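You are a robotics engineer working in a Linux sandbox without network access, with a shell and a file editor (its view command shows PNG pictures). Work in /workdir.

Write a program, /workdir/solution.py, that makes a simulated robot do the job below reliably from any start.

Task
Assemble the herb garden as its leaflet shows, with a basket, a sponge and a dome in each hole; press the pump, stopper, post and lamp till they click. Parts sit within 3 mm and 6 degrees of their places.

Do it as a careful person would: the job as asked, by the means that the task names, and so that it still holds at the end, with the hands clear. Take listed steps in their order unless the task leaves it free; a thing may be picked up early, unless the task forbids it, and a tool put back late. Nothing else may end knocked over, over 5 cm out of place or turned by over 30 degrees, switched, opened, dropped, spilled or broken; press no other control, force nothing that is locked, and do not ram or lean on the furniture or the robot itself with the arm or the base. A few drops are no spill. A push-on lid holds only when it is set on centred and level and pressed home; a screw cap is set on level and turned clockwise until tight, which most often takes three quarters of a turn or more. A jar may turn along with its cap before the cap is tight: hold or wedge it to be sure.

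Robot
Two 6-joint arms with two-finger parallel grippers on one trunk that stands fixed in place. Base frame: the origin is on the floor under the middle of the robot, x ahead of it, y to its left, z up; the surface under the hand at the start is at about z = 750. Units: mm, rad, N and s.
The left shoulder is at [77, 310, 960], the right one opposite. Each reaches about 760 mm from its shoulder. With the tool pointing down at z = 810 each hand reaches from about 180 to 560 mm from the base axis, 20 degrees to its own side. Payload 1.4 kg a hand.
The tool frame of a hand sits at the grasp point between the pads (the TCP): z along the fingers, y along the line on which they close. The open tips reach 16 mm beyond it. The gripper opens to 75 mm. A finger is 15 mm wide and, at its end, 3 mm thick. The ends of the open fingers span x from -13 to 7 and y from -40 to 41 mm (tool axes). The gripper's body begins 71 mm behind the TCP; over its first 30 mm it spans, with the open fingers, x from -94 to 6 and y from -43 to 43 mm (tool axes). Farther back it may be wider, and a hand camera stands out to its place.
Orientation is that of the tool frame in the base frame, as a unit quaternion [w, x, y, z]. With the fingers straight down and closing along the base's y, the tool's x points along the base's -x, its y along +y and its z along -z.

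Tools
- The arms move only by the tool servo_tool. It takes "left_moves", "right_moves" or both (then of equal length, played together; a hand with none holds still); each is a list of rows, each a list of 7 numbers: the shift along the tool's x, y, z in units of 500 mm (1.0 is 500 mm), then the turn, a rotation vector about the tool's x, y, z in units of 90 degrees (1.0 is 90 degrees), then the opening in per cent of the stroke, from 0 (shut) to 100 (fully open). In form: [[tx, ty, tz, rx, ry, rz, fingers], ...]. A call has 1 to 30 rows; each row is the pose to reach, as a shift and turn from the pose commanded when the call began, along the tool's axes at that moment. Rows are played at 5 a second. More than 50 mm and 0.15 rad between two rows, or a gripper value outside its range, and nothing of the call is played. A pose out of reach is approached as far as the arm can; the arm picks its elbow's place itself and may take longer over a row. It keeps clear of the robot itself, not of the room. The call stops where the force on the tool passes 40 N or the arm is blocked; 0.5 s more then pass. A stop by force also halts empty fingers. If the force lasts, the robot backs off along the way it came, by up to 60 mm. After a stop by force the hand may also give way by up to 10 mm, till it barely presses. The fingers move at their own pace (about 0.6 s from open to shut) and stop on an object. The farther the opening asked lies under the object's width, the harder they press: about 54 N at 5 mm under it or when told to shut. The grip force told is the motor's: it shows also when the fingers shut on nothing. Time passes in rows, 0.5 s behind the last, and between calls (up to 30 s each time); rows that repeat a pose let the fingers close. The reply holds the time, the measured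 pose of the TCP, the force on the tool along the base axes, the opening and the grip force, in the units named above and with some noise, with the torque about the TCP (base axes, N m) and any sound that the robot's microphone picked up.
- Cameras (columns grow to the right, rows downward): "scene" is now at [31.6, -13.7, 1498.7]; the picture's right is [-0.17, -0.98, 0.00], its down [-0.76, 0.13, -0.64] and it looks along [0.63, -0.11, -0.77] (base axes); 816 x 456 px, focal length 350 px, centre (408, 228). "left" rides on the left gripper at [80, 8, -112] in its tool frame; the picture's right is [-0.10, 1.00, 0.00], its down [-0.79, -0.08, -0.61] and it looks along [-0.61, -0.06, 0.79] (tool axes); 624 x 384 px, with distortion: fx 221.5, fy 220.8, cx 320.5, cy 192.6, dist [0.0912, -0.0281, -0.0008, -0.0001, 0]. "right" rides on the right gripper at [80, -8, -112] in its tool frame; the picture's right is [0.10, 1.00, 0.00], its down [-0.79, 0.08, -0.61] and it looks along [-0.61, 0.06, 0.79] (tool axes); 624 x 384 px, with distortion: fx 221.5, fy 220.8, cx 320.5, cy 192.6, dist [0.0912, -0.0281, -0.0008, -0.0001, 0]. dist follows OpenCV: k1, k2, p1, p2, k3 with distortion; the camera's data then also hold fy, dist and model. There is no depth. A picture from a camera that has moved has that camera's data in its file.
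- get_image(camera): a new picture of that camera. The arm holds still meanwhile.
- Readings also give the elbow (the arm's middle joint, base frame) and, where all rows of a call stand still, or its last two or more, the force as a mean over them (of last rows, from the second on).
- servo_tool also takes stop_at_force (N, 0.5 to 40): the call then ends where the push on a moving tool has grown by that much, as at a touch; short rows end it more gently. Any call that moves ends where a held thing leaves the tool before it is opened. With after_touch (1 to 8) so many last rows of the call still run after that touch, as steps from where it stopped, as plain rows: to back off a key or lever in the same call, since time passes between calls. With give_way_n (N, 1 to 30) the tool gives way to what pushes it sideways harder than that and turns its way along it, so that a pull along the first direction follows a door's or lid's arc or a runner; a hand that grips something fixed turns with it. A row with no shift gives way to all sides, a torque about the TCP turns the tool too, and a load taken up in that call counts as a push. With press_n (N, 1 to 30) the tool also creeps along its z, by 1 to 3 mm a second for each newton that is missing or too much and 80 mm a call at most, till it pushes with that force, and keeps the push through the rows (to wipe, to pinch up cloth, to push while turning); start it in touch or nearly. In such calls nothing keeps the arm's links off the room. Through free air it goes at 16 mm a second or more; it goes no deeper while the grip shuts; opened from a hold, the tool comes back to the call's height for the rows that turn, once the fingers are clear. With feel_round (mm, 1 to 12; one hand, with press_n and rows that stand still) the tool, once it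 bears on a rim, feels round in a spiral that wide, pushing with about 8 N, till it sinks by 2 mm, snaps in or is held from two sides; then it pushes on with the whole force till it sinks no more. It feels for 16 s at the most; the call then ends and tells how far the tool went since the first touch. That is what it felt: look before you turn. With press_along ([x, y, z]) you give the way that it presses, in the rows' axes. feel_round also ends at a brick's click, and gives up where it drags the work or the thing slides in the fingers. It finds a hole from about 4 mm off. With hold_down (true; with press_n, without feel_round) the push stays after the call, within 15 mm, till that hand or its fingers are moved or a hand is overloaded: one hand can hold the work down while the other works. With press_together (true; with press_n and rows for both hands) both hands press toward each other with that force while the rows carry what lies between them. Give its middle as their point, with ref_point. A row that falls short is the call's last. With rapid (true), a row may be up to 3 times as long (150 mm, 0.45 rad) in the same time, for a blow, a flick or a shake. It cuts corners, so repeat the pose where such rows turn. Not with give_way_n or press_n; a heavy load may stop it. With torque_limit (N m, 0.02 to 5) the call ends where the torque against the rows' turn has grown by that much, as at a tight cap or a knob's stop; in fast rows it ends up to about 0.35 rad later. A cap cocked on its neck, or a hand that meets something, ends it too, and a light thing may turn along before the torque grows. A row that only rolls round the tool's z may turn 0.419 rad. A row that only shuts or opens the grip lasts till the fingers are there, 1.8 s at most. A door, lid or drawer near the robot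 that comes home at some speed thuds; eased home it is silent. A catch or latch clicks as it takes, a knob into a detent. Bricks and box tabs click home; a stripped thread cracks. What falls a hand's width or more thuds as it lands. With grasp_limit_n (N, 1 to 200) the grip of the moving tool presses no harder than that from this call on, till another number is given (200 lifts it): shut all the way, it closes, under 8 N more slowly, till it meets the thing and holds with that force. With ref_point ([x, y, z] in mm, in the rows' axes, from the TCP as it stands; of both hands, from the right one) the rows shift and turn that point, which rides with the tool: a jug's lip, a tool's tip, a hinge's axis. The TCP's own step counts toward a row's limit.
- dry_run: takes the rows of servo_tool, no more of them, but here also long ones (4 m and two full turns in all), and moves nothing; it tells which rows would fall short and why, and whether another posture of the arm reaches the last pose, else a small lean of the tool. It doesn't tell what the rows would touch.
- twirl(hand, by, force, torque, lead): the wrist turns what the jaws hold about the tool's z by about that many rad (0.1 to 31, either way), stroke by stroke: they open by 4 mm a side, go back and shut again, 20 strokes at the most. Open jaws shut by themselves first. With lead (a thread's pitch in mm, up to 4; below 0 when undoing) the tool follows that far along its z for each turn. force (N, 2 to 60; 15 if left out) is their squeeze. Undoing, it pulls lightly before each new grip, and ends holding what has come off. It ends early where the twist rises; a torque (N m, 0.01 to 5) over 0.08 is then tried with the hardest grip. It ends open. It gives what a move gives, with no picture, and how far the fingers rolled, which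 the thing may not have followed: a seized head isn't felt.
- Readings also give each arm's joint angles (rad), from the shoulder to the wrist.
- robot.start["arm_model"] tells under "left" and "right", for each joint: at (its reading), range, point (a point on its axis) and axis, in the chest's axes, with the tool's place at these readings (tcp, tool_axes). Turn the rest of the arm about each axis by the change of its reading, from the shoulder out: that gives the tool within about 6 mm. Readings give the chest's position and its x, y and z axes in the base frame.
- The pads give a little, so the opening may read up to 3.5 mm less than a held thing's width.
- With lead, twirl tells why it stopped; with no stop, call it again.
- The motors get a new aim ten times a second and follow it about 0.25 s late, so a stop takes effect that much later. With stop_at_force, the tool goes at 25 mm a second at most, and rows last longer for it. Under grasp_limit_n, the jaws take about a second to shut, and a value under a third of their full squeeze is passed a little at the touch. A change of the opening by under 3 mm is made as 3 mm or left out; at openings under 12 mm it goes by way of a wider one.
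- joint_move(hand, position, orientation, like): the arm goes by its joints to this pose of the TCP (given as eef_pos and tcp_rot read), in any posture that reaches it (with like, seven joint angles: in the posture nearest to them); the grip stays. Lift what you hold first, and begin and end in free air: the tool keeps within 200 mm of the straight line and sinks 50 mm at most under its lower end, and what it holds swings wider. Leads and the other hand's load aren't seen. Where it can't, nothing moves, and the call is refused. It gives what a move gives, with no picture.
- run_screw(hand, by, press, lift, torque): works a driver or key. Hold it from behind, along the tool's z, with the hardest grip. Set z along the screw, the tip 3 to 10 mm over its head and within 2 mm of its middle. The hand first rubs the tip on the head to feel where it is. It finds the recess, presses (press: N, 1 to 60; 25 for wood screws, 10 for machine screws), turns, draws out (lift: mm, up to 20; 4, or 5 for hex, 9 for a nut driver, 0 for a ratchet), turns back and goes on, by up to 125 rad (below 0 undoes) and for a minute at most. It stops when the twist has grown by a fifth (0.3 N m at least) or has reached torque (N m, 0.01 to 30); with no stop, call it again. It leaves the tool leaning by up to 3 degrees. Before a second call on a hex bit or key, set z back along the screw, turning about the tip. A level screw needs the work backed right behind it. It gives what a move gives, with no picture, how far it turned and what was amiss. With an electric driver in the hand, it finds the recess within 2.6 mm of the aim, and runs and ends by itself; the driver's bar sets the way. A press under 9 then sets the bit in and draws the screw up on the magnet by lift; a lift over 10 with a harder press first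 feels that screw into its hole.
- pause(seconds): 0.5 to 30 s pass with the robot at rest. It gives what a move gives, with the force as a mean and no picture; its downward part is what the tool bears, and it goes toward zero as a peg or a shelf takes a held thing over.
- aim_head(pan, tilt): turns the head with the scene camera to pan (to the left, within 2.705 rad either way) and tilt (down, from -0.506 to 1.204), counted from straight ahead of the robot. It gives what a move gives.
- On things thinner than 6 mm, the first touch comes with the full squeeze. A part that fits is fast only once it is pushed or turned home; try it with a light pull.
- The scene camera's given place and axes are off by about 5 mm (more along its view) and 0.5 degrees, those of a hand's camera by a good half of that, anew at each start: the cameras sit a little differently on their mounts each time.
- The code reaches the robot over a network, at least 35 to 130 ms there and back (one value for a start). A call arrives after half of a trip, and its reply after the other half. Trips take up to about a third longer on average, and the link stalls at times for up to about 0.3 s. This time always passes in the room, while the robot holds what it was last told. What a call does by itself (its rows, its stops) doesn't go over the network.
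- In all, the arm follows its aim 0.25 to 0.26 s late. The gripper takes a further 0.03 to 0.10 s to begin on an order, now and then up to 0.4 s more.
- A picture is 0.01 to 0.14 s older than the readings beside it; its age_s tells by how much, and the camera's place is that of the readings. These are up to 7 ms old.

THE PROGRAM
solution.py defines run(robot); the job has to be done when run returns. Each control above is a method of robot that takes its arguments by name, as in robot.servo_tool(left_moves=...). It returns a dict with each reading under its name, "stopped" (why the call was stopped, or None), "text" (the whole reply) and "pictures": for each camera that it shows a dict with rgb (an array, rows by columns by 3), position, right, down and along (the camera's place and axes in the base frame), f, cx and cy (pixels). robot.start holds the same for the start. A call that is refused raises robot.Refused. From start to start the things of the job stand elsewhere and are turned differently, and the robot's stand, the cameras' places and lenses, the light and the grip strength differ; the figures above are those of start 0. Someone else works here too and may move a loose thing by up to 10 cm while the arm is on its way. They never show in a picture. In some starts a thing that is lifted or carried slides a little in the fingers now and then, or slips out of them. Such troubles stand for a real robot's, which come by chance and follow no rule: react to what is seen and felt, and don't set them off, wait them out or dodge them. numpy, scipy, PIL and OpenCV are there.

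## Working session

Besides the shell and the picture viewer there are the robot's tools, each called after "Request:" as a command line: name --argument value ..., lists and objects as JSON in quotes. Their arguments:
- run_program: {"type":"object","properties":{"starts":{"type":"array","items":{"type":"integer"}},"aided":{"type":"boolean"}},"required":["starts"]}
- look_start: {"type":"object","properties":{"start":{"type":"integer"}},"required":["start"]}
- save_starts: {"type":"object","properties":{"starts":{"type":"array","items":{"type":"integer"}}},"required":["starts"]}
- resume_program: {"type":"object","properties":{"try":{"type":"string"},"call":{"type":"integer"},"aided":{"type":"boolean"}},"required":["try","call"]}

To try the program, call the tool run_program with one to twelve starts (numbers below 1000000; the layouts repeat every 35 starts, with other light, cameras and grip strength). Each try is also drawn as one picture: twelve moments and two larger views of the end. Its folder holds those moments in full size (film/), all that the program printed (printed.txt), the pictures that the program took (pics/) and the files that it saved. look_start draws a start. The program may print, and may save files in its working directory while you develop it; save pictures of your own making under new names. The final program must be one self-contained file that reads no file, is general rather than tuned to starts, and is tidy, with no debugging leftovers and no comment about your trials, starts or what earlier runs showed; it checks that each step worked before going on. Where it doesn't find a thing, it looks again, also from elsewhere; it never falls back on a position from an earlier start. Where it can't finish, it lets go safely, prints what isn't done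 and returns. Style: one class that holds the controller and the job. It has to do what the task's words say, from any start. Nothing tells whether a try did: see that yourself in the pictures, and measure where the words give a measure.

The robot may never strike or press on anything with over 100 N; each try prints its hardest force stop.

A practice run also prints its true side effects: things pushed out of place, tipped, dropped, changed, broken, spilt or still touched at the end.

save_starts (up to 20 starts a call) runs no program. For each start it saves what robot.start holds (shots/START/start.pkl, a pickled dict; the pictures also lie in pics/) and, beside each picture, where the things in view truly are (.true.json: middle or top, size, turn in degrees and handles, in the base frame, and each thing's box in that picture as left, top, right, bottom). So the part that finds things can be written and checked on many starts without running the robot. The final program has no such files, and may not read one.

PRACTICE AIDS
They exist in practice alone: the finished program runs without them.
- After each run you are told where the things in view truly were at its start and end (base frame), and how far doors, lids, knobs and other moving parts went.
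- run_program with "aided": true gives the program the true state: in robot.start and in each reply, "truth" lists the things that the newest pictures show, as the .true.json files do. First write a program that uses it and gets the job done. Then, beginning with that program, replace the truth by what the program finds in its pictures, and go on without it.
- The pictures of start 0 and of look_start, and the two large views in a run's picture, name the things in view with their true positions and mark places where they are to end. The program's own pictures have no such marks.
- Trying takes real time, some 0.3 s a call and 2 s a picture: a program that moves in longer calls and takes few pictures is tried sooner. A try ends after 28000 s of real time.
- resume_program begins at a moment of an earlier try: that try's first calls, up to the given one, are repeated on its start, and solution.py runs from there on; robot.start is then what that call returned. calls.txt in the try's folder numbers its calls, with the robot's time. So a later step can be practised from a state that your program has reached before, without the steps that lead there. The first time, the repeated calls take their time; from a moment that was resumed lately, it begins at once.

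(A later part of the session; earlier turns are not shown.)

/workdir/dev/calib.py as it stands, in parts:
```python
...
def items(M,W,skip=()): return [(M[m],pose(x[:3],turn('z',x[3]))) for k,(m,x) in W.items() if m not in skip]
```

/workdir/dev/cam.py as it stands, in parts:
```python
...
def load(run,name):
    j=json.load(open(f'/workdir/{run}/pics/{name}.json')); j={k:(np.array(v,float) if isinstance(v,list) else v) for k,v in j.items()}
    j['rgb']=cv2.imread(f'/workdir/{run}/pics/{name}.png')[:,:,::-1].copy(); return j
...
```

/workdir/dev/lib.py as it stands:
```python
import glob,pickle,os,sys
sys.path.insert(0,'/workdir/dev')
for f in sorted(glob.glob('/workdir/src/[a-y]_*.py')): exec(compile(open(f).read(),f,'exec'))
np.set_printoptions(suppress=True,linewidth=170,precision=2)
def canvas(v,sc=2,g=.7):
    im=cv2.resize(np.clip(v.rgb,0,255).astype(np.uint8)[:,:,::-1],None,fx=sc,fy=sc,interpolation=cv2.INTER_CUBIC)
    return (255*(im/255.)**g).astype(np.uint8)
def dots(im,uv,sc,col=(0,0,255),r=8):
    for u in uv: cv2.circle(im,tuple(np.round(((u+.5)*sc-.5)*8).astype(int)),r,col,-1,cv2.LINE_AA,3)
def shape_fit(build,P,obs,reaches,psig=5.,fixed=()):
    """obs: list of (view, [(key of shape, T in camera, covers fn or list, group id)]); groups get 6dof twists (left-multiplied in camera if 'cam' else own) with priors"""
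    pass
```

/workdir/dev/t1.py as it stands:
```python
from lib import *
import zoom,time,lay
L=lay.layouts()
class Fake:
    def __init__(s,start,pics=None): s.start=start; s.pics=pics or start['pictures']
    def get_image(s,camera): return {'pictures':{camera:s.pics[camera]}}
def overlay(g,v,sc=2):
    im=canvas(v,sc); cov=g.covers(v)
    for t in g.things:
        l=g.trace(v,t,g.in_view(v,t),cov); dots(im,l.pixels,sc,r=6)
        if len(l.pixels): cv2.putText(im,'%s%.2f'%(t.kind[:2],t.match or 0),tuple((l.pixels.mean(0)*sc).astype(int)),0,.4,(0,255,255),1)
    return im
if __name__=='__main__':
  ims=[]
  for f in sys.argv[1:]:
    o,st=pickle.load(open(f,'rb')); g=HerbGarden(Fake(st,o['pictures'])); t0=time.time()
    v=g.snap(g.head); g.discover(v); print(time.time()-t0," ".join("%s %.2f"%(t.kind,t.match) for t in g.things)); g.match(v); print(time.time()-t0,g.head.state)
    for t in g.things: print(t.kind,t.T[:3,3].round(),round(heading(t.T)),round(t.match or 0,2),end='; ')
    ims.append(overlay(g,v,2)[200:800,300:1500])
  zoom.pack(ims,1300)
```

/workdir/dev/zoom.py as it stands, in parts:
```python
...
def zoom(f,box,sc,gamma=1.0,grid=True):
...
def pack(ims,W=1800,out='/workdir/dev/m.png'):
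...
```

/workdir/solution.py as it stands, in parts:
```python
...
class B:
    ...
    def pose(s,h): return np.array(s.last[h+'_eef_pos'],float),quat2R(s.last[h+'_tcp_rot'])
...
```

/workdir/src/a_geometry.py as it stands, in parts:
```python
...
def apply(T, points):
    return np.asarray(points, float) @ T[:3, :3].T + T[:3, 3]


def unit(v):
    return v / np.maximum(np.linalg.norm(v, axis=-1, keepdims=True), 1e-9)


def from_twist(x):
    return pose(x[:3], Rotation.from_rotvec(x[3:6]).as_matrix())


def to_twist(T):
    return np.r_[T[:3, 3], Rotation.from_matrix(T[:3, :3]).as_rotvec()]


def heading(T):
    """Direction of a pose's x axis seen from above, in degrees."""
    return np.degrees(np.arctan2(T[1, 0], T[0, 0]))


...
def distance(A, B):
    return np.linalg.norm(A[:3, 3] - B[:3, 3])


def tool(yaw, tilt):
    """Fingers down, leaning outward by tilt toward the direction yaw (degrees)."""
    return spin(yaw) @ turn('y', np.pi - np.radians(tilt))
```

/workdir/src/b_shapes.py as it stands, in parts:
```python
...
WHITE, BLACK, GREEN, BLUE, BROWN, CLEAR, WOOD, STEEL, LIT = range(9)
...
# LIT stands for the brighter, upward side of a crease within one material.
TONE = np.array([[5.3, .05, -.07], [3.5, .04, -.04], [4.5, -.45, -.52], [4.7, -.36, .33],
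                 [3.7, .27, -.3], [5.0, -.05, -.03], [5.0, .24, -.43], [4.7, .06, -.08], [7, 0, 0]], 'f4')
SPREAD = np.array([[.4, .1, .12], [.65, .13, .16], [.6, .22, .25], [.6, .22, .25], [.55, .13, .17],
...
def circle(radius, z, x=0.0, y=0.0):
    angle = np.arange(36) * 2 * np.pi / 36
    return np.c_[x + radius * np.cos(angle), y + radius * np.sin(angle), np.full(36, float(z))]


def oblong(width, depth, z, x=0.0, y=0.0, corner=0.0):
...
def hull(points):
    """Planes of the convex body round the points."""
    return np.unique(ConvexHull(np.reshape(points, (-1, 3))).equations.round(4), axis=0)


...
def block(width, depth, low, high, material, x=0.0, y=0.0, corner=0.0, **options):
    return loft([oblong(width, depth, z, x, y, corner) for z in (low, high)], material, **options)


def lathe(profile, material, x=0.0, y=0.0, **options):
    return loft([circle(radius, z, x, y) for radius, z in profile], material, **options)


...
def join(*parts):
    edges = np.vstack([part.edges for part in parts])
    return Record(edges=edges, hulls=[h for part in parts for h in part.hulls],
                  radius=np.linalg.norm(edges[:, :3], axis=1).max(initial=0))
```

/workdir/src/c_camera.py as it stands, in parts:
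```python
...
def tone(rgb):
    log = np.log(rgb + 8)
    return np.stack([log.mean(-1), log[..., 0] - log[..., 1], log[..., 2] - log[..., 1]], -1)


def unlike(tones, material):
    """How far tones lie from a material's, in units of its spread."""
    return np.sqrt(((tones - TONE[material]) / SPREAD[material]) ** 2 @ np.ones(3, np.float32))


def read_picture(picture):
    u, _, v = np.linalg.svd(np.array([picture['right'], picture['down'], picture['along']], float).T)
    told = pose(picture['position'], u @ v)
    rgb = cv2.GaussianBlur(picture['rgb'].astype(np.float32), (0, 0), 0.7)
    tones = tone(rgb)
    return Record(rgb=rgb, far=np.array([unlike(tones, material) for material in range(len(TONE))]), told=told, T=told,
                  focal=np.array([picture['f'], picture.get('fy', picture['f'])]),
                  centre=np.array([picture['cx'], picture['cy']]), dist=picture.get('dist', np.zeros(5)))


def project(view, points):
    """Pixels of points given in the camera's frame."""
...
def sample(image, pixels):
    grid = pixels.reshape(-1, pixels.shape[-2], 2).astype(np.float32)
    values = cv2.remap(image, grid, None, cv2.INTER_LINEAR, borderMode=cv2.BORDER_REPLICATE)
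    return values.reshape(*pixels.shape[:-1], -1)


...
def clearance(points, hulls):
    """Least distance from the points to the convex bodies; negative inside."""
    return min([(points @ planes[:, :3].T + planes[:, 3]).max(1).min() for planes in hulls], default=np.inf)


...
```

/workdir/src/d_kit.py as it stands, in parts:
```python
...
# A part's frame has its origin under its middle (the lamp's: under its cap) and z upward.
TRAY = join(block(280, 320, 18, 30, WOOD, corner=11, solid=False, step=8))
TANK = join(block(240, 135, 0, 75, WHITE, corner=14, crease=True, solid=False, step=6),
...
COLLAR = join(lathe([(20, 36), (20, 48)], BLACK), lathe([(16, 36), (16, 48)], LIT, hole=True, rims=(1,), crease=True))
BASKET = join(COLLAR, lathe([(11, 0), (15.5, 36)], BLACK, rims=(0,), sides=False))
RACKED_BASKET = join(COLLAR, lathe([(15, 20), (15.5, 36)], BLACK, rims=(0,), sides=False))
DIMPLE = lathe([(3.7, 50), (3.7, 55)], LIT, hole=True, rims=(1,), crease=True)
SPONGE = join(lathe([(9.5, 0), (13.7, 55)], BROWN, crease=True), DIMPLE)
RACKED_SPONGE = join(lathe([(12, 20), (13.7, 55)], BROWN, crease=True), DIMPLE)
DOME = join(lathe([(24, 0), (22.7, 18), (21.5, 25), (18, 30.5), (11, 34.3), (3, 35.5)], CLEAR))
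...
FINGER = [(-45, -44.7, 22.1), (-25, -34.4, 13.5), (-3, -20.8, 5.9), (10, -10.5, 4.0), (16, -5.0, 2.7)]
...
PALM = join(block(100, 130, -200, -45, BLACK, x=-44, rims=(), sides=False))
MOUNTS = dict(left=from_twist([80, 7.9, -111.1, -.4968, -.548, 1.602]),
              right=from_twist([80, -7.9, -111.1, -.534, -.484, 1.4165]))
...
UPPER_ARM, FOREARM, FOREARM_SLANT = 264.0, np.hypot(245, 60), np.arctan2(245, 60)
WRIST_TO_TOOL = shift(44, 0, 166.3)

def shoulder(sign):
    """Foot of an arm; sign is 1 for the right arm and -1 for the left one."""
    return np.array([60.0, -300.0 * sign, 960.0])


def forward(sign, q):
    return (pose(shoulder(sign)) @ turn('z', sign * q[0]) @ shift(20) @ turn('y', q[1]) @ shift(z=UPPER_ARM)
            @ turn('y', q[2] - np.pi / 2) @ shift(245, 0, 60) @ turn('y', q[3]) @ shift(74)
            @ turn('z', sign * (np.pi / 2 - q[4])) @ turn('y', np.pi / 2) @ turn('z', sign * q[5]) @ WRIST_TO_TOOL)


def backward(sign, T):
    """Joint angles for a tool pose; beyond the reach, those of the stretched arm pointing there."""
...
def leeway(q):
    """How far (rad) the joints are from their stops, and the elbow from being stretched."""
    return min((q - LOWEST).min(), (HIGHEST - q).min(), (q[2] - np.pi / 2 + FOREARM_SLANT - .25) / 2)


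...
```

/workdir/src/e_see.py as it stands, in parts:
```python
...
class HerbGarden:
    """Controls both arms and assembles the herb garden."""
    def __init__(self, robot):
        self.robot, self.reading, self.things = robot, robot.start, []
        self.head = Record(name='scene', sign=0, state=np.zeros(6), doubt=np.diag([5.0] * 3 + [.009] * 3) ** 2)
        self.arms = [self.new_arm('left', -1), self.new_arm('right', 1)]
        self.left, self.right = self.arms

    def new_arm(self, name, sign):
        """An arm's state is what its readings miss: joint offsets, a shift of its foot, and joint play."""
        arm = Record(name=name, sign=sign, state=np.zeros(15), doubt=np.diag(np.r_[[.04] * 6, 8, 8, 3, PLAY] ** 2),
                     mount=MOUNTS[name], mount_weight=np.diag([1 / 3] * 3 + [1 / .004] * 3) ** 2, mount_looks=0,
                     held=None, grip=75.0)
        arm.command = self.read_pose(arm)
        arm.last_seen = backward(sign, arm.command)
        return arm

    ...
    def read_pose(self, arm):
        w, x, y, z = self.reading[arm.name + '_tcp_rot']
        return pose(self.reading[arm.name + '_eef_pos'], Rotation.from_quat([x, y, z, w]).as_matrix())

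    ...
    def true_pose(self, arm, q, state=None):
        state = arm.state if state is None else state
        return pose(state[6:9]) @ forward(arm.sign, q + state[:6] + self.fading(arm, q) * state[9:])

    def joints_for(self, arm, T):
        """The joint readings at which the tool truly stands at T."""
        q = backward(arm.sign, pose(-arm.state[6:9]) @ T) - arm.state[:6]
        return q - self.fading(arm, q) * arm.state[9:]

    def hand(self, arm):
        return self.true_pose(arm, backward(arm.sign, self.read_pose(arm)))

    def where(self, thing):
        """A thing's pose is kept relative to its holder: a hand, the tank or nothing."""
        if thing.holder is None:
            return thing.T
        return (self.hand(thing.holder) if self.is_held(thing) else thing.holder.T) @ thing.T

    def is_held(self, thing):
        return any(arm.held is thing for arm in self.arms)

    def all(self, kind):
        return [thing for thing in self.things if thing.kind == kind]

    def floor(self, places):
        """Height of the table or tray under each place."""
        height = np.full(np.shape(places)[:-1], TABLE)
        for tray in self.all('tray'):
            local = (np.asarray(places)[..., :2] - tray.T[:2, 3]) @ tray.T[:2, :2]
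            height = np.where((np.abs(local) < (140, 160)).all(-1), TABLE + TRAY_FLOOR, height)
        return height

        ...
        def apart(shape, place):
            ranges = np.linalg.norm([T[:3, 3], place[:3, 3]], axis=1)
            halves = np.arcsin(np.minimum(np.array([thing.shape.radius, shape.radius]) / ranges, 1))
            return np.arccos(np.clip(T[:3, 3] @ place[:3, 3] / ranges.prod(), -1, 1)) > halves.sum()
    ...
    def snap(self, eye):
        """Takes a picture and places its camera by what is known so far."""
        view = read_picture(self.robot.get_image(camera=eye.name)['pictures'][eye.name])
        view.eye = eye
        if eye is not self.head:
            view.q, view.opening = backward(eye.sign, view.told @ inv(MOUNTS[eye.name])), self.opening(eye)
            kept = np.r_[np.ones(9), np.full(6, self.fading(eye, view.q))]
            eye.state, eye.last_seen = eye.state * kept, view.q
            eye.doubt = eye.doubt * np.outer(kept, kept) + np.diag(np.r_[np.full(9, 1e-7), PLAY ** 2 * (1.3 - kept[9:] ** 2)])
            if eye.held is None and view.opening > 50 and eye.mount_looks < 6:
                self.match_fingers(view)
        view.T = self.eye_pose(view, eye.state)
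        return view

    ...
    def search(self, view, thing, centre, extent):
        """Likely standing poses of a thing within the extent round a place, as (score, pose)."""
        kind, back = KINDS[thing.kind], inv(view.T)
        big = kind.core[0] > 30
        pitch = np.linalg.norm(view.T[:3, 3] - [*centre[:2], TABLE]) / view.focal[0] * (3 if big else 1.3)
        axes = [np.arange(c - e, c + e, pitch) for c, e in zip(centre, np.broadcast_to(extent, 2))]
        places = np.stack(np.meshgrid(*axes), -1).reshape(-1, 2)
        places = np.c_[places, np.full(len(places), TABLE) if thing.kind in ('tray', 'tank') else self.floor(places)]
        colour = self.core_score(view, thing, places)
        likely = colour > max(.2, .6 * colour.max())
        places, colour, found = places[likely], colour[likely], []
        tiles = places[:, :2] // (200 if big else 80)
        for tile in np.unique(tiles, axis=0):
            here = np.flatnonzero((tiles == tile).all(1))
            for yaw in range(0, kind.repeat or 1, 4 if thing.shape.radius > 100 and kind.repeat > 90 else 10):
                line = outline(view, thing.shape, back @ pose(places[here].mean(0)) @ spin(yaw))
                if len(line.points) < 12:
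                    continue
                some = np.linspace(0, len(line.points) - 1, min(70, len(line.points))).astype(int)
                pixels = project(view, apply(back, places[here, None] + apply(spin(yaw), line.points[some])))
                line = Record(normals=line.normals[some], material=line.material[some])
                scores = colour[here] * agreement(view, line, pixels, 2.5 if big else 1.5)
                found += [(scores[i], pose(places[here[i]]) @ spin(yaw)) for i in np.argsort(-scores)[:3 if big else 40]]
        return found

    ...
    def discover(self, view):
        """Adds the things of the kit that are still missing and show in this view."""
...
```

View /workdir/dev/m.png

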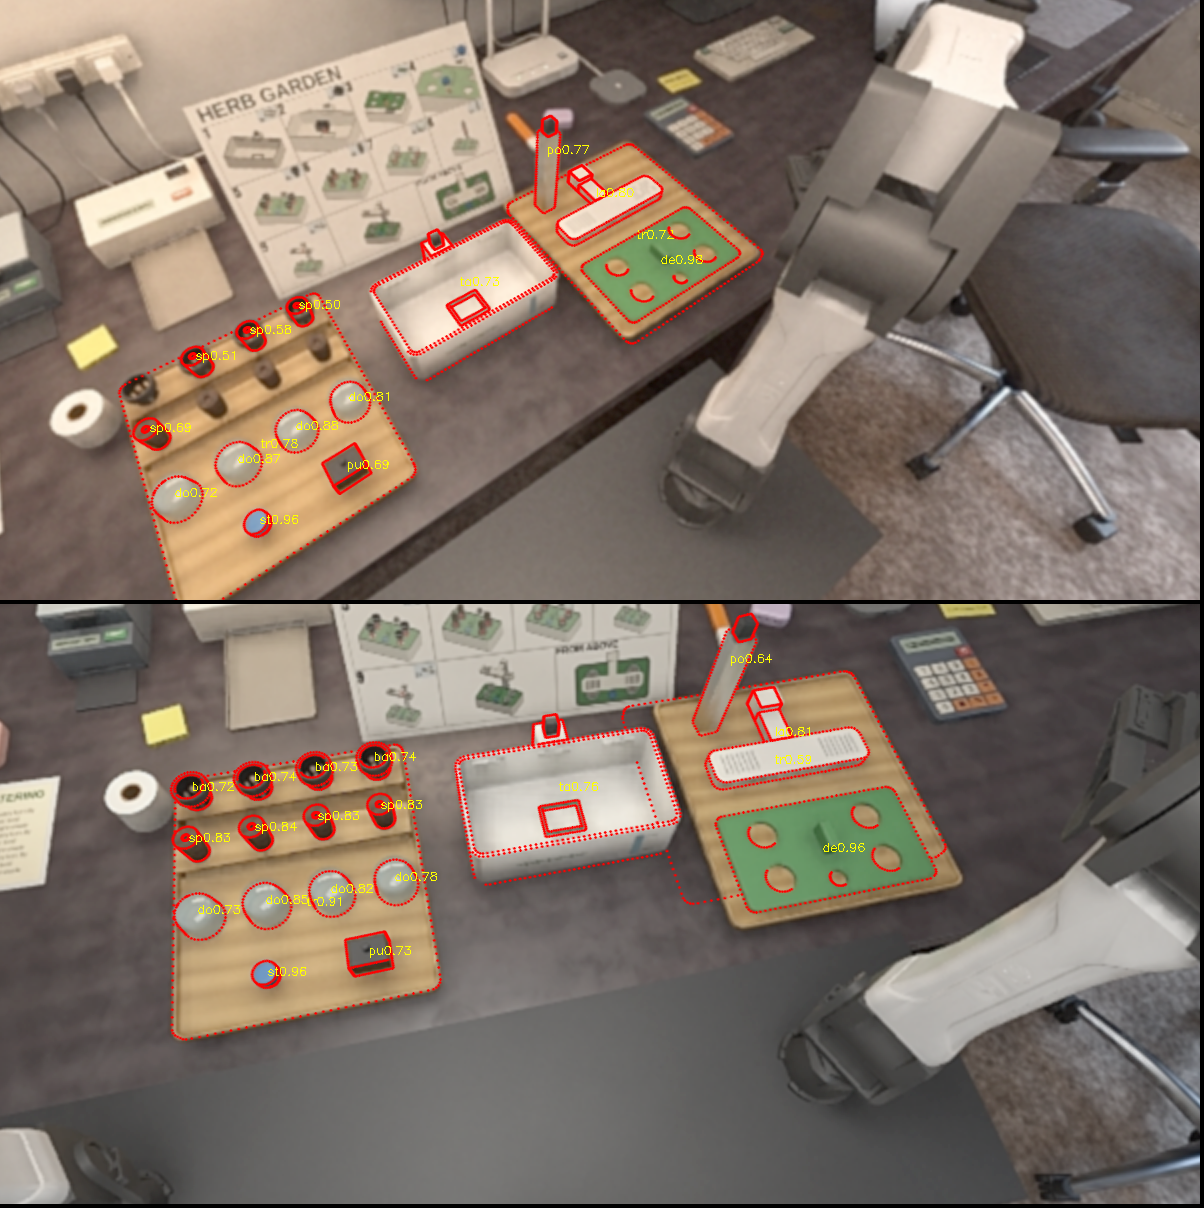

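```bash
cd /workdir/dev; cat > t2.py <<'E'
from t1 import *
S={}
for s in range(35):
    st=pickle.load(open(f'/workdir/shots/{s}/start.pkl','rb')); v=read_picture(st['pictures']['scene'])
    for n,k in(('net basket','basket'),('seed sponge','sponge'),('water pump','pump')):
        for t in L[s][n]:
            if s==7: continue
            P=np.array(t['centre'][:2]+[774.]); r,h=KINDS[k].core
            c=project(v,apply(inv(v.T),P+[0,0,h])); best=None
            for dx in range(-5,6):
              for dy in range(-5,6):
                px=project(v,apply(inv(v.T),P+circle(r,h)[::3]))+[dx,dy]; px=np.vstack([px,(px+px.mean(0))/2]); tn=tone(sample(v.rgb,px[None])[0])
                if best is None or tn[:,0].mean()<best[:,0].mean(): best=tn
            S.setdefault(k,[]).append(np.r_[np.median(best,0),best.std(0)])
for k,v in S.items(): print(k,np.percentile(v,[2,10,50,90,98],0))
o,st=pickle.load(open('../runs/005_start4/p002_scene.pkl','rb'))
zoom.pack([zoom.zoom(o['pictures']['scene']['rgb'][:,:,::-1].copy(),(200,240,380,400),6)])
E
python3 t2.py
```

```text
basket [[ 3.62  0.09 -0.33  0.26  0.03  0.04]
 [ 3.69  0.13 -0.26  0.36  0.04  0.05]
 [ 3.84  0.19 -0.18  0.46  0.05  0.07]
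 [ 4.02  0.24 -0.12  0.54  0.07  0.09]
 [ 4.13  0.28 -0.09  0.58  0.08  0.11]]
sponge [[ 3.48  0.26 -0.52  0.09  0.03  0.04]
 [ 3.52  0.29 -0.43  0.11  0.03  0.06]
 [ 3.64  0.33 -0.32  0.17  0.04  0.1 ]
 [ 3.76  0.38 -0.27  0.25  0.05  0.13]
 [ 3.84  0.41 -0.24  0.29  0.06  0.14]]
pump [[ 4.06  0.04 -0.27  0.27  0.08  0.13]
 [ 4.09  0.05 -0.24  0.3   0.09  0.15]
 [ 4.28  0.1  -0.11  0.35  0.1   0.17]
 [ 4.4   0.18 -0.05  0.42  0.11  0.2 ]
 [ 4.41  0.24 -0.04  0.43  0.12  0.21]]
```

View /workdir/dev/m.png

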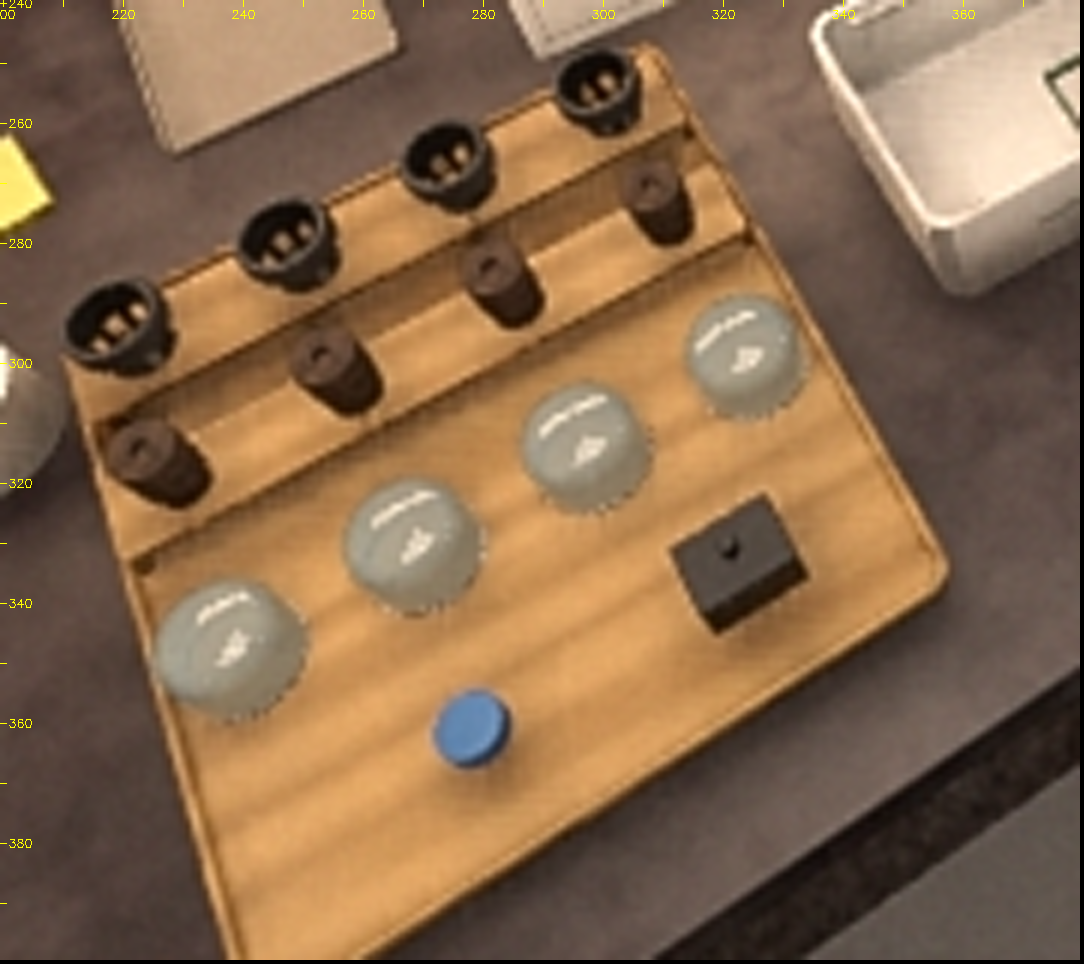

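```bash
cd /workdir/src; python3 - <<'E'
s=open('d_kit.py').read()
s=s.replace("TRAY = join(block(280, 320, 18, 30, WOOD, corner=11, solid=False, step=8))","TRAY = join(block(280, 320, 29.5, 30, WOOD, corner=11, sides=False, solid=False, step=10))")
open('d_kit.py','w').write(s)
s=open('c_camera.py').read()
s=s.replace('''def read_picture(picture):''','''def balance(picture):
    """Gains of red, green and blue that give the trays' wood its usual colour, or None without wood."""
    rgb = cv2.blur(picture['rgb'].astype(np.float32), (5, 5))[::3, ::3]
    wood = rgb[unlike(tone(rgb), WOOD) < 2.2]
    return np.float32((195, 154, 99) / np.median(wood, 0)) if len(wood) > 800 else None


def read_picture(picture, gains=1):''')
s=s.replace("(0, 0), 0.7)\n    tones","(0, 0), 0.7) * gains\n    tones")
open('c_camera.py','w').write(s)
s=open('b_shapes.py').read()
s=s.replace("[3.5, .04, -.04]","[3.6, .08, -.08]").replace("[3.7, .27, -.3]","[3.7, .29, -.3]")
open('b_shapes.py','w').write(s)
s=open('e_see.py').read()
s=s.replace('''        view = read_picture(self.robot.get_image(camera=eye.name)['pictures'][eye.name])
''','''        picture = self.robot.get_image(camera=eye.name)['pictures'][eye.name]
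        gains = balance(picture) if len(eye.gains) < 3 else None
        if gains is not None:
            eye.gains.append(gains)
        view = read_picture(picture, np.mean(eye.gains, 0) if eye.gains else 1)
''')
s=s.replace("sign=0, state","sign=0, gains=[], state").replace("held=None, grip=75.0","gains=[], held=None, grip=75.0")
s=s.replace("max(.2, .6 * colour.max())","max(.15, .45 * colour.max())")
open('e_see.py','w').write(s)
E
cd ../dev; cat > t3.py <<'E'
from t1 import *
NM={'pump':'water pump','stopper':'filler stopper','basket':'net basket','sponge':'seed sponge','dome':'sprouting dome','deck':'planting deck'}
for s in map(int,sys.argv[1:]):
    st=pickle.load(open(f'/workdir/shots/{s}/start.pkl','rb')); g=HerbGarden(Fake(st)); t0=time.time()
    v=g.snap(g.head); g.discover(v); out=[]
    for k,n in NM.items():
        ts=g.all(k); bad=[t for t in ts if n in L[s] and min(np.linalg.norm(t.T[:2,3]-u['centre'][:2]) for u in L[s][n])>22]
        out.append('%s %d%s %.2f'%(k[:2],len(ts),'!'*len(bad),min([t.match for t in ts],default=0)))
    p=np.array(L[s]['water pump'][0]['centre'][:2])
    print(s,'%.1f'%(time.time()-t0),*out,[((t.T[:2,3]-p).round().tolist(),round(heading(t.T)),round(float(t.match),2)) for t in g.all('tray')],flush=True)
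E
python3 t3.py $(seq 0 17) > o1.txt & python3 t3.py $(seq 18 34) > o2.txt; wait; cat o1.txt o2.txt
```

```text
0 6.6 pu 1 0.58 st 1 0.92 ba 4 0.62 sp 4 0.63 do 3 0.84 de 0 0.00 [([92.0, 48.0], 0, 0.6)]
1 5.4 pu 1 0.50 st 1 0.84 ba 4 0.50 sp 4 0.56 do 3 0.73 de 0 0.00 [([107.0, 79.0], 93, 0.67)]
2 6.2 pu 1! 0.49 st 1 0.90 ba 4! 0.44 sp 4 0.60 do 2 0.82 de 0 0.00 [([101.0, 75.0], 91, 0.71)]
3 6.5 pu 1 0.53 st 1 0.86 ba 4 0.53 sp 4 0.57 do 4 0.80 de 0 0.00 [([121.0, 72.0], 90, 0.67)]
4 5.0 pu 1 0.42 st 1 0.70 ba 0 0.00 sp 4!!!! 0.50 do 4 0.58 de 0 0.00 [([97.0, 50.0], 0, 0.46)]
5 10.4 pu 1! 0.52 st 1 0.89 ba 4 0.47 sp 4 0.56 do 4 0.82 de 1 0.95 [([117.0, 81.0], 90, 0.62), ([93.0, -509.0], 0, 0.41)]
6 6.2 pu 1 0.55 st 1 0.87 ba 4 0.51 sp 4 0.58 do 3 0.80 de 0 0.00 [([117.0, 73.0], 89, 0.6)]
7 8.3 pu 1! 0.56 st 1 0.92 ba 4!! 0.40 sp 4 0.43 do 4! 0.45 de 0 0.00 [([90.0, 103.0], 0, 0.59)]
8 6.4 pu 1 0.52 st 1 0.89 ba 4 0.49 sp 4 0.55 do 3 0.82 de 0 0.00 [([123.0, 70.0], 90, 0.67)]
9 7.8 pu 1! 0.49 st 1 0.87 ba 4!!! 0.43 sp 4!! 0.54 do 4 0.79 de 1 0.85 [([123.0, 81.0], 90, 0.61), ([116.0, -545.0], 92, 0.46)]
10 7.2 pu 1 0.50 st 1 0.87 ba 4 0.53 sp 4 0.57 do 3 0.81 de 0 0.00 [([108.0, 72.0], 90, 0.71)]
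11 5.5 pu 1! 0.58 st 1 0.87 ba 3 0.56 sp 4 0.61 do 4! 0.48 de 0 0.00 [([105.0, 62.0], 90, 0.7)]
12 6.3 pu 1! 0.53 st 1 0.87 ba 3 0.60 sp 4 0.64 do 4! 0.43 de 0 0.00 [([116.0, 65.0], 90, 0.71)]
13 6.8 pu 1! 0.45 st 1 0.90 ba 4! 0.41 sp 4 0.60 do 2 0.81 de 0 0.00 [([105.0, 77.0], 90, 0.71)]
14 10.0 pu 1! 0.50 st 1 0.86 ba 4 0.51 sp 4 0.55 do 4! 0.52 de 1 0.95 [([108.0, 71.0], 90, 0.72), ([87.0, -512.0], -180, 0.4)]
15 9.8 pu 1 0.57 st 1 0.90 ba 4 0.52 sp 4 0.59 do 4 0.79 de 1 0.92 [([106.0, 76.0], 90, 0.62), ([103.0, -536.0], 90, 0.49)]
16 9.7 pu 1! 0.50 st 1 0.89 ba 4 0.62 sp 4 0.63 do 4 0.80 de 1 0.84 [([104.0, 67.0], 90, 0.68), ([94.0, -536.0], 89, 0.42)]
17 8.2 pu 1! 0.56 st 1 0.86 ba 4!!! 0.45 sp 4!! 0.50 do 4 0.77 de 1 0.83 [([122.0, 69.0], 90, 0.63), ([118.0, -547.0], 88, 0.46)]
18 8.9 pu 1! 0.59 st 1 0.87 ba 4!! 0.44 sp 4 0.52 do 4 0.81 de 1 0.89 [([109.0, 72.0], 90, 0.69), ([110.0, -536.0], 90, 0.43)]
19 10.6 pu 1! 0.56 st 1 0.92 ba 4 0.62 sp 4 0.64 do 4 0.79 de 1 0.79 [([105.0, 66.0], 90, 0.72), ([106.0, -542.0], 90, 0.45)]
20 9.3 pu 1! 0.66 st 1 0.87 ba 4!! 0.45 sp 3 0.50 do 4 0.80 de 1 0.94 [([117.0, 69.0], 90, 0.62), ([115.0, -539.0], 90, 0.56)]
21 10.0 pu 1! 0.61 st 1 0.89 ba 4 0.51 sp 4 0.59 do 4 0.83 de 1 0.87 [([110.0, 74.0], 90, 0.7), ([110.0, -529.0], 90, 0.52)]
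22 8.6 pu 1! 0.49 st 1 0.91 ba 4 0.55 sp 4 0.61 do 4 0.79 de 1 0.88 [([122.0, 77.0], 90, 0.65), ([120.0, -538.0], 89, 0.49)]
23 9.2 pu 1! 0.49 st 1 0.90 ba 4! 0.44 sp 4 0.56 do 4 0.83 de 1 0.90 [([112.0, 68.0], 90, 0.71), ([98.0, -550.0], 88, 0.51)]
24 10.0 pu 1! 0.58 st 1 0.91 ba 4 0.64 sp 4 0.63 do 4 0.82 de 1 0.83 [([113.0, 73.0], 90, 0.69), ([114.0, -535.0], 90, 0.47)]
25 7.0 pu 1 0.53 st 1 0.86 ba 4 0.50 sp 4 0.56 do 2 0.49 de 0 0.00 [([105.0, 67.0], 90, 0.73)]
26 8.8 pu 1! 0.49 st 1 0.83 ba 3! 0.41 sp 4 0.53 do 4 0.82 de 1 0.82 [([114.0, 67.0], 90, 0.71), ([107.0, -535.0], 89, 0.46)]
27 7.9 pu 1! 0.53 st 1 0.90 ba 3 0.66 sp 4 0.64 do 2 0.79 de 0 0.00 [([131.0, 78.0], 90, 0.68)]
28 5.5 pu 1 0.56 st 1 0.88 ba 4 0.62 sp 4 0.63 do 3 0.81 de 0 0.00 [([108.0, 81.0], 90, 0.7)]
29 10.3 pu 1! 0.58 st 1 0.92 ba 4!! 0.47 sp 4 0.56 do 4 0.79 de 1 0.84 [([131.0, 71.0], 89, 0.59), ([118.0, -540.0], 90, 0.47)]
30 7.5 pu 1 0.57 st 1 0.91 ba 4 0.58 sp 4 0.58 do 3 0.83 de 0 0.00 [([115.0, 77.0], 90, 0.67)]
31 6.6 pu 1 0.49 st 1 0.89 ba 4 0.49 sp 4 0.54 do 3 0.81 de 0 0.00 [([103.0, 66.0], 89, 0.69)]
32 7.7 pu 1 0.52 st 1 0.90 ba 4 0.60 sp 4 0.59 do 2 0.79 de 0 0.00 [([110.0, 73.0], 90, 0.7)]
33 7.8 pu 1! 0.58 st 1 0.88 ba 4 0.61 sp 4 0.63 do 4 0.83 de 1 0.88 [([119.0, 69.0], 90, 0.7), ([110.0, -542.0], 89, 0.48)]
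34 9.3 pu 1! 0.61 st 1 0.86 ba 4!! 0.43 sp 4! 0.53 do 4 0.80 de 1 0.90 [([106.0, 66.0], 90, 0.72), ([102.0, -539.0], 90, 0.51)]
```

```bash
cd /workdir/src; python3 - <<'E'
s=open('d_kit.py').read()
s=s.replace('''MOUNTS = dict''','''FINGER_POINTS = np.array([(x, y, z) for z in (16, 10, 3, -4, -12, -22, -33, -45, -60)
                          for back, thick in [[np.interp(z, *np.transpose(FINGER)[[0, k]]) for k in (1, 2)]]
                          for x in np.linspace(back - 2 - max(0, -45 - z), 7, 3 + (z < 0) + (z < -20)) for y in (0, thick)])
BODY_POINTS = np.array([*itertools.product(np.linspace(-94, 6, 7), np.linspace(-43, 43, 6), (-68,)),
                        *itertools.product((-94, -44, 6), (-43, -15, 15, 43), (-90, -115)),
                        *itertools.product((72, 87, 102), (-22, 0, 22), (-104, -120, -138)),
                        *itertools.product((20, 45), (-15, 15), (-135, -165))])
MOUNTS = dict''')
s=s.replace('''WRIST_TO_TOOL = ''','''STIFFNESS = np.array([80, 80, 80, 10, 10, 10]) * 1e3  # N mm per rad
FRICTION = np.array([6, 15, 11, 10, 10, 8]) * 1e-3  # rad by which each joint trails its aim
WRIST_TO_TOOL = ''')
s=s.replace("RACKED_BASKET = join(COLLAR, ","RACK = lathe([(30, 0), (30, 19.5)], WOOD, rims=(), sides=False)\nRACKED_BASKET = join(RACK, COLLAR, ").replace("RACKED_SPONGE = join(","RACKED_SPONGE = join(RACK, ")
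open('d_kit.py','w').write(s)
E
cat > f_move.py <<'E'
    # ----------------------------------------------------------------------------- moving

    def send(self, arm, joints, grip=None, **options):
        """Plays a list of joint aims, a row each. Tells whether all of them were played."""
        arm.grip = arm.grip if grip is None else grip
        poses = [forward(arm.sign, q) for q in joints]
        for first in range(0, len(poses), 30):
            rows = [[*(to_twist(inv(arm.command) @ T) / ROW_UNITS).tolist(), arm.grip / .75] for T in poses[first:first + 30]]
            self.reading = self.robot.servo_tool(**{arm.name + '_moves': rows}, **options)
            if self.reading['stopped'] or 'out of reach' in self.reading['text']:
                arm.command = self.read_pose(arm)
                return False
            arm.command = poses[first:first + 30][-1]
        return True

    def aim(self, arm):
        return backward(arm.sign, arm.command)

    def rows_through(self, arm, corners, pace=35):
        """Joint aims from the present one through the corners, eased in and out, about pace mm apart."""
        corners = np.array([self.aim(arm), *corners])
        fine = np.vstack([np.linspace(a, b, 8, endpoint=False) for a, b in zip(corners, corners[1:])] + [corners[-1:]])
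        poses = [forward(arm.sign, q) for q in fine]
        steps = [to_twist(inv(A) @ B) for A, B in zip(poses, poses[1:])]
        length = np.cumsum([0] + [max(np.linalg.norm(s[:3]), 330 * np.linalg.norm(s[3:]), 1e-6) for s in steps])
        speeds = np.ones(int(length[-1] / pace) + 3)
        speeds[[0, -1]], speeds[-2] = .4, .75
        marks = np.cumsum(speeds) / speeds.sum() * length[-1]
        return list(np.transpose([np.interp(marks, length, column) for column in fine.T]))

    def line_to(self, arm, goal, pace=12, shake=False, **options):
        """Moves the tool straight to a pose. Shaking ends the move with a fading tremor that frees the joints."""
        start = self.true_pose(arm, self.aim(arm))
        way = to_twist(inv(start) @ goal)
        rows = self.rows_through(arm, [self.joints_for(arm, start @ from_twist(way * t)) for t in (.25, .5, .75, 1)], pace)
        return self.finish(arm, rows, shake, **options)

    def finish(self, arm, rows, shake, **options):
        if shake:
            rows = rows + [rows[-1] + (-1) ** k * size * TREMOR for k, size in enumerate(np.linspace(1.8, .3, 8))] + rows[-1:]
        done = self.send(arm, rows, **options)
        if done and shake:
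            arm.command = arm.command @ from_twist(.7 * to_twist(inv(arm.command) @ self.read_pose(arm)))
        return done

    def room(self, arm, T, opening, load=None, ignore=()):
        """Least gap between the hand at T, with a load given as (thing, pose in the tool's frame), and all else."""
        fingers = [(FINGER_POINTS + (0, opening / 2, 0)) * (1, side, 1) for side in (-1, 1)]
        carried = [] if load is None else [apply(load[1], load[0].shape.edges[::4, :3])]
        points = apply(T, np.vstack([BODY_POINTS, *fingers, *carried]))
        gaps = [(points[:, 2] - self.floor(points)).min(), clearance(points, [ROBOT_PLATE])]
        for thing in self.things:
            if thing.shape.hulls and not self.is_held(thing) and not any(thing is other for other in ignore):
                local = apply(inv(self.where(thing)), points)
                local = local[np.linalg.norm(local, axis=1) < thing.shape.radius + 40]
                if len(local):
                    gaps.append(clearance(local, thing.shape.hulls))
        return min(gaps)

    def raised(self, arm, T, height):
        """Joints for a pose lifted to the height, and drawn in toward the shoulder as far as that takes."""
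        inward = unit((shoulder(arm.sign) - T[:3, 3]) * (1, 1, 0))
        for pull in range(0, 300, 15):
            q = self.joints_for(arm, pose(pull * inward + (0, 0, max(0, height - T[2, 3]))) @ T)
            if leeway(q) > .05:
                return q
        return self.joints_for(arm, T)

    def travel(self, arm, goal, shake=False, **options):
        """Takes the hand to a pose by the lowest way that keeps it and its load clear of everything."""
        start, load = self.hand(arm), arm.held and (arm.held, arm.held.T)
        opening = self.opening(arm) if load else max(self.opening(arm), options.get('grip', 0))
        wanted, best = min(18, *[self.room(arm, T, opening, load) - 2 for T in (start, goal)]), (-np.inf, None)
        for height in (0, 860, 890, 920, 950, 990, 1030):
            corners = [self.raised(arm, T, height) for T in (start, goal) if T[2, 3] < height] + [self.joints_for(arm, goal)]
            gap = min(self.room(arm, self.true_pose(arm, q), opening, load) for q in self.rows_through(arm, corners, 20)[1:])
            best = max(best, (gap, corners), key=lambda entry: entry[0])
            if gap >= wanted:
                break
        return self.finish(arm, self.rows_through(arm, best[1], 28 if load else 38), shake, **options)

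    def park(self, arm):
        goal = pose((150, -560 * arm.sign, 1010)) @ tool(-60 * arm.sign, 0)
        if distance(self.hand(arm), goal) > 60:
            self.travel(arm, goal)

E
python3 - <<'E'
s=open('/workdir/src/d_kit.py').read()
s=s.replace("WRIST_TO_TOOL = ","TREMOR = FRICTION * (1, 1, -1, 1, 1, 1)\nROW_UNITS = np.array([500] * 3 + [np.pi / 2] * 3)\nROBOT_PLATE = hull([oblong(300, 760, z, x=-5) for z in (880, 915)])\nWRIST_TO_TOOL = ")
open('/workdir/src/d_kit.py','w').write(s)
E
cd /workdir/dev; cat > build.py <<'E'
import glob,sys
s=''.join(open(f).read() for f in sorted(glob.glob('/workdir/src/[a-y]_*.py')))
if len(sys.argv)>1: s+='\n'+''.join(open('/workdir/dev/'+f).read() for f in sys.argv[1:])
else: s+=open('/workdir/src/z_run.py').read()
compile(s,'solution.py','exec'); open('/workdir/solution.py','w').write(s); print(s.count('\n'),'lines')
E
cat > x_collect.py <<'E'
import pickle
class Rec:
    def __init__(s,r): s.r=r; s.start=r.start; s.log=[]; s.Refused=r.Refused
    def __getattr__(s,n):
        def f(**k):
            o=getattr(s.r,n)(**k); s.log.append((n,k,o)); return o
        return f
def run(robot):
    r=Rec(robot); g=HerbGarden(r)
    for a in g.arms: g.park(a)
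    v=g.snap(g.head)
    th=r.log[-1][2].get('truth') or g.reading['truth']; p=[t for t in th if t['name']=='water pump'][0]['centre']
    for a,d,yaw in((g.left,(20,70,930),-20),(g.left,(120,20,880),-30),(g.right,(30,-230,950),20),(g.right,(40,-500,900),0)):
        T=pose((p[0]+d[0],p[1]+d[1],d[2]))@tool(yaw,15)
        if leeway(g.joints_for(a,T))<0: continue
        if d[2]==950: g.park(g.left)
        ok=g.travel(a,T,shake=True); print(ok,to_twist(inv(T)@g.hand(a)).round(3))
        robot_pic=r.get_image(camera=a.name)
    pickle.dump((robot.start,r.log),open('log.pkl','wb'))
E
python3 build.py x_collect.py
```

```text
804 lines
```

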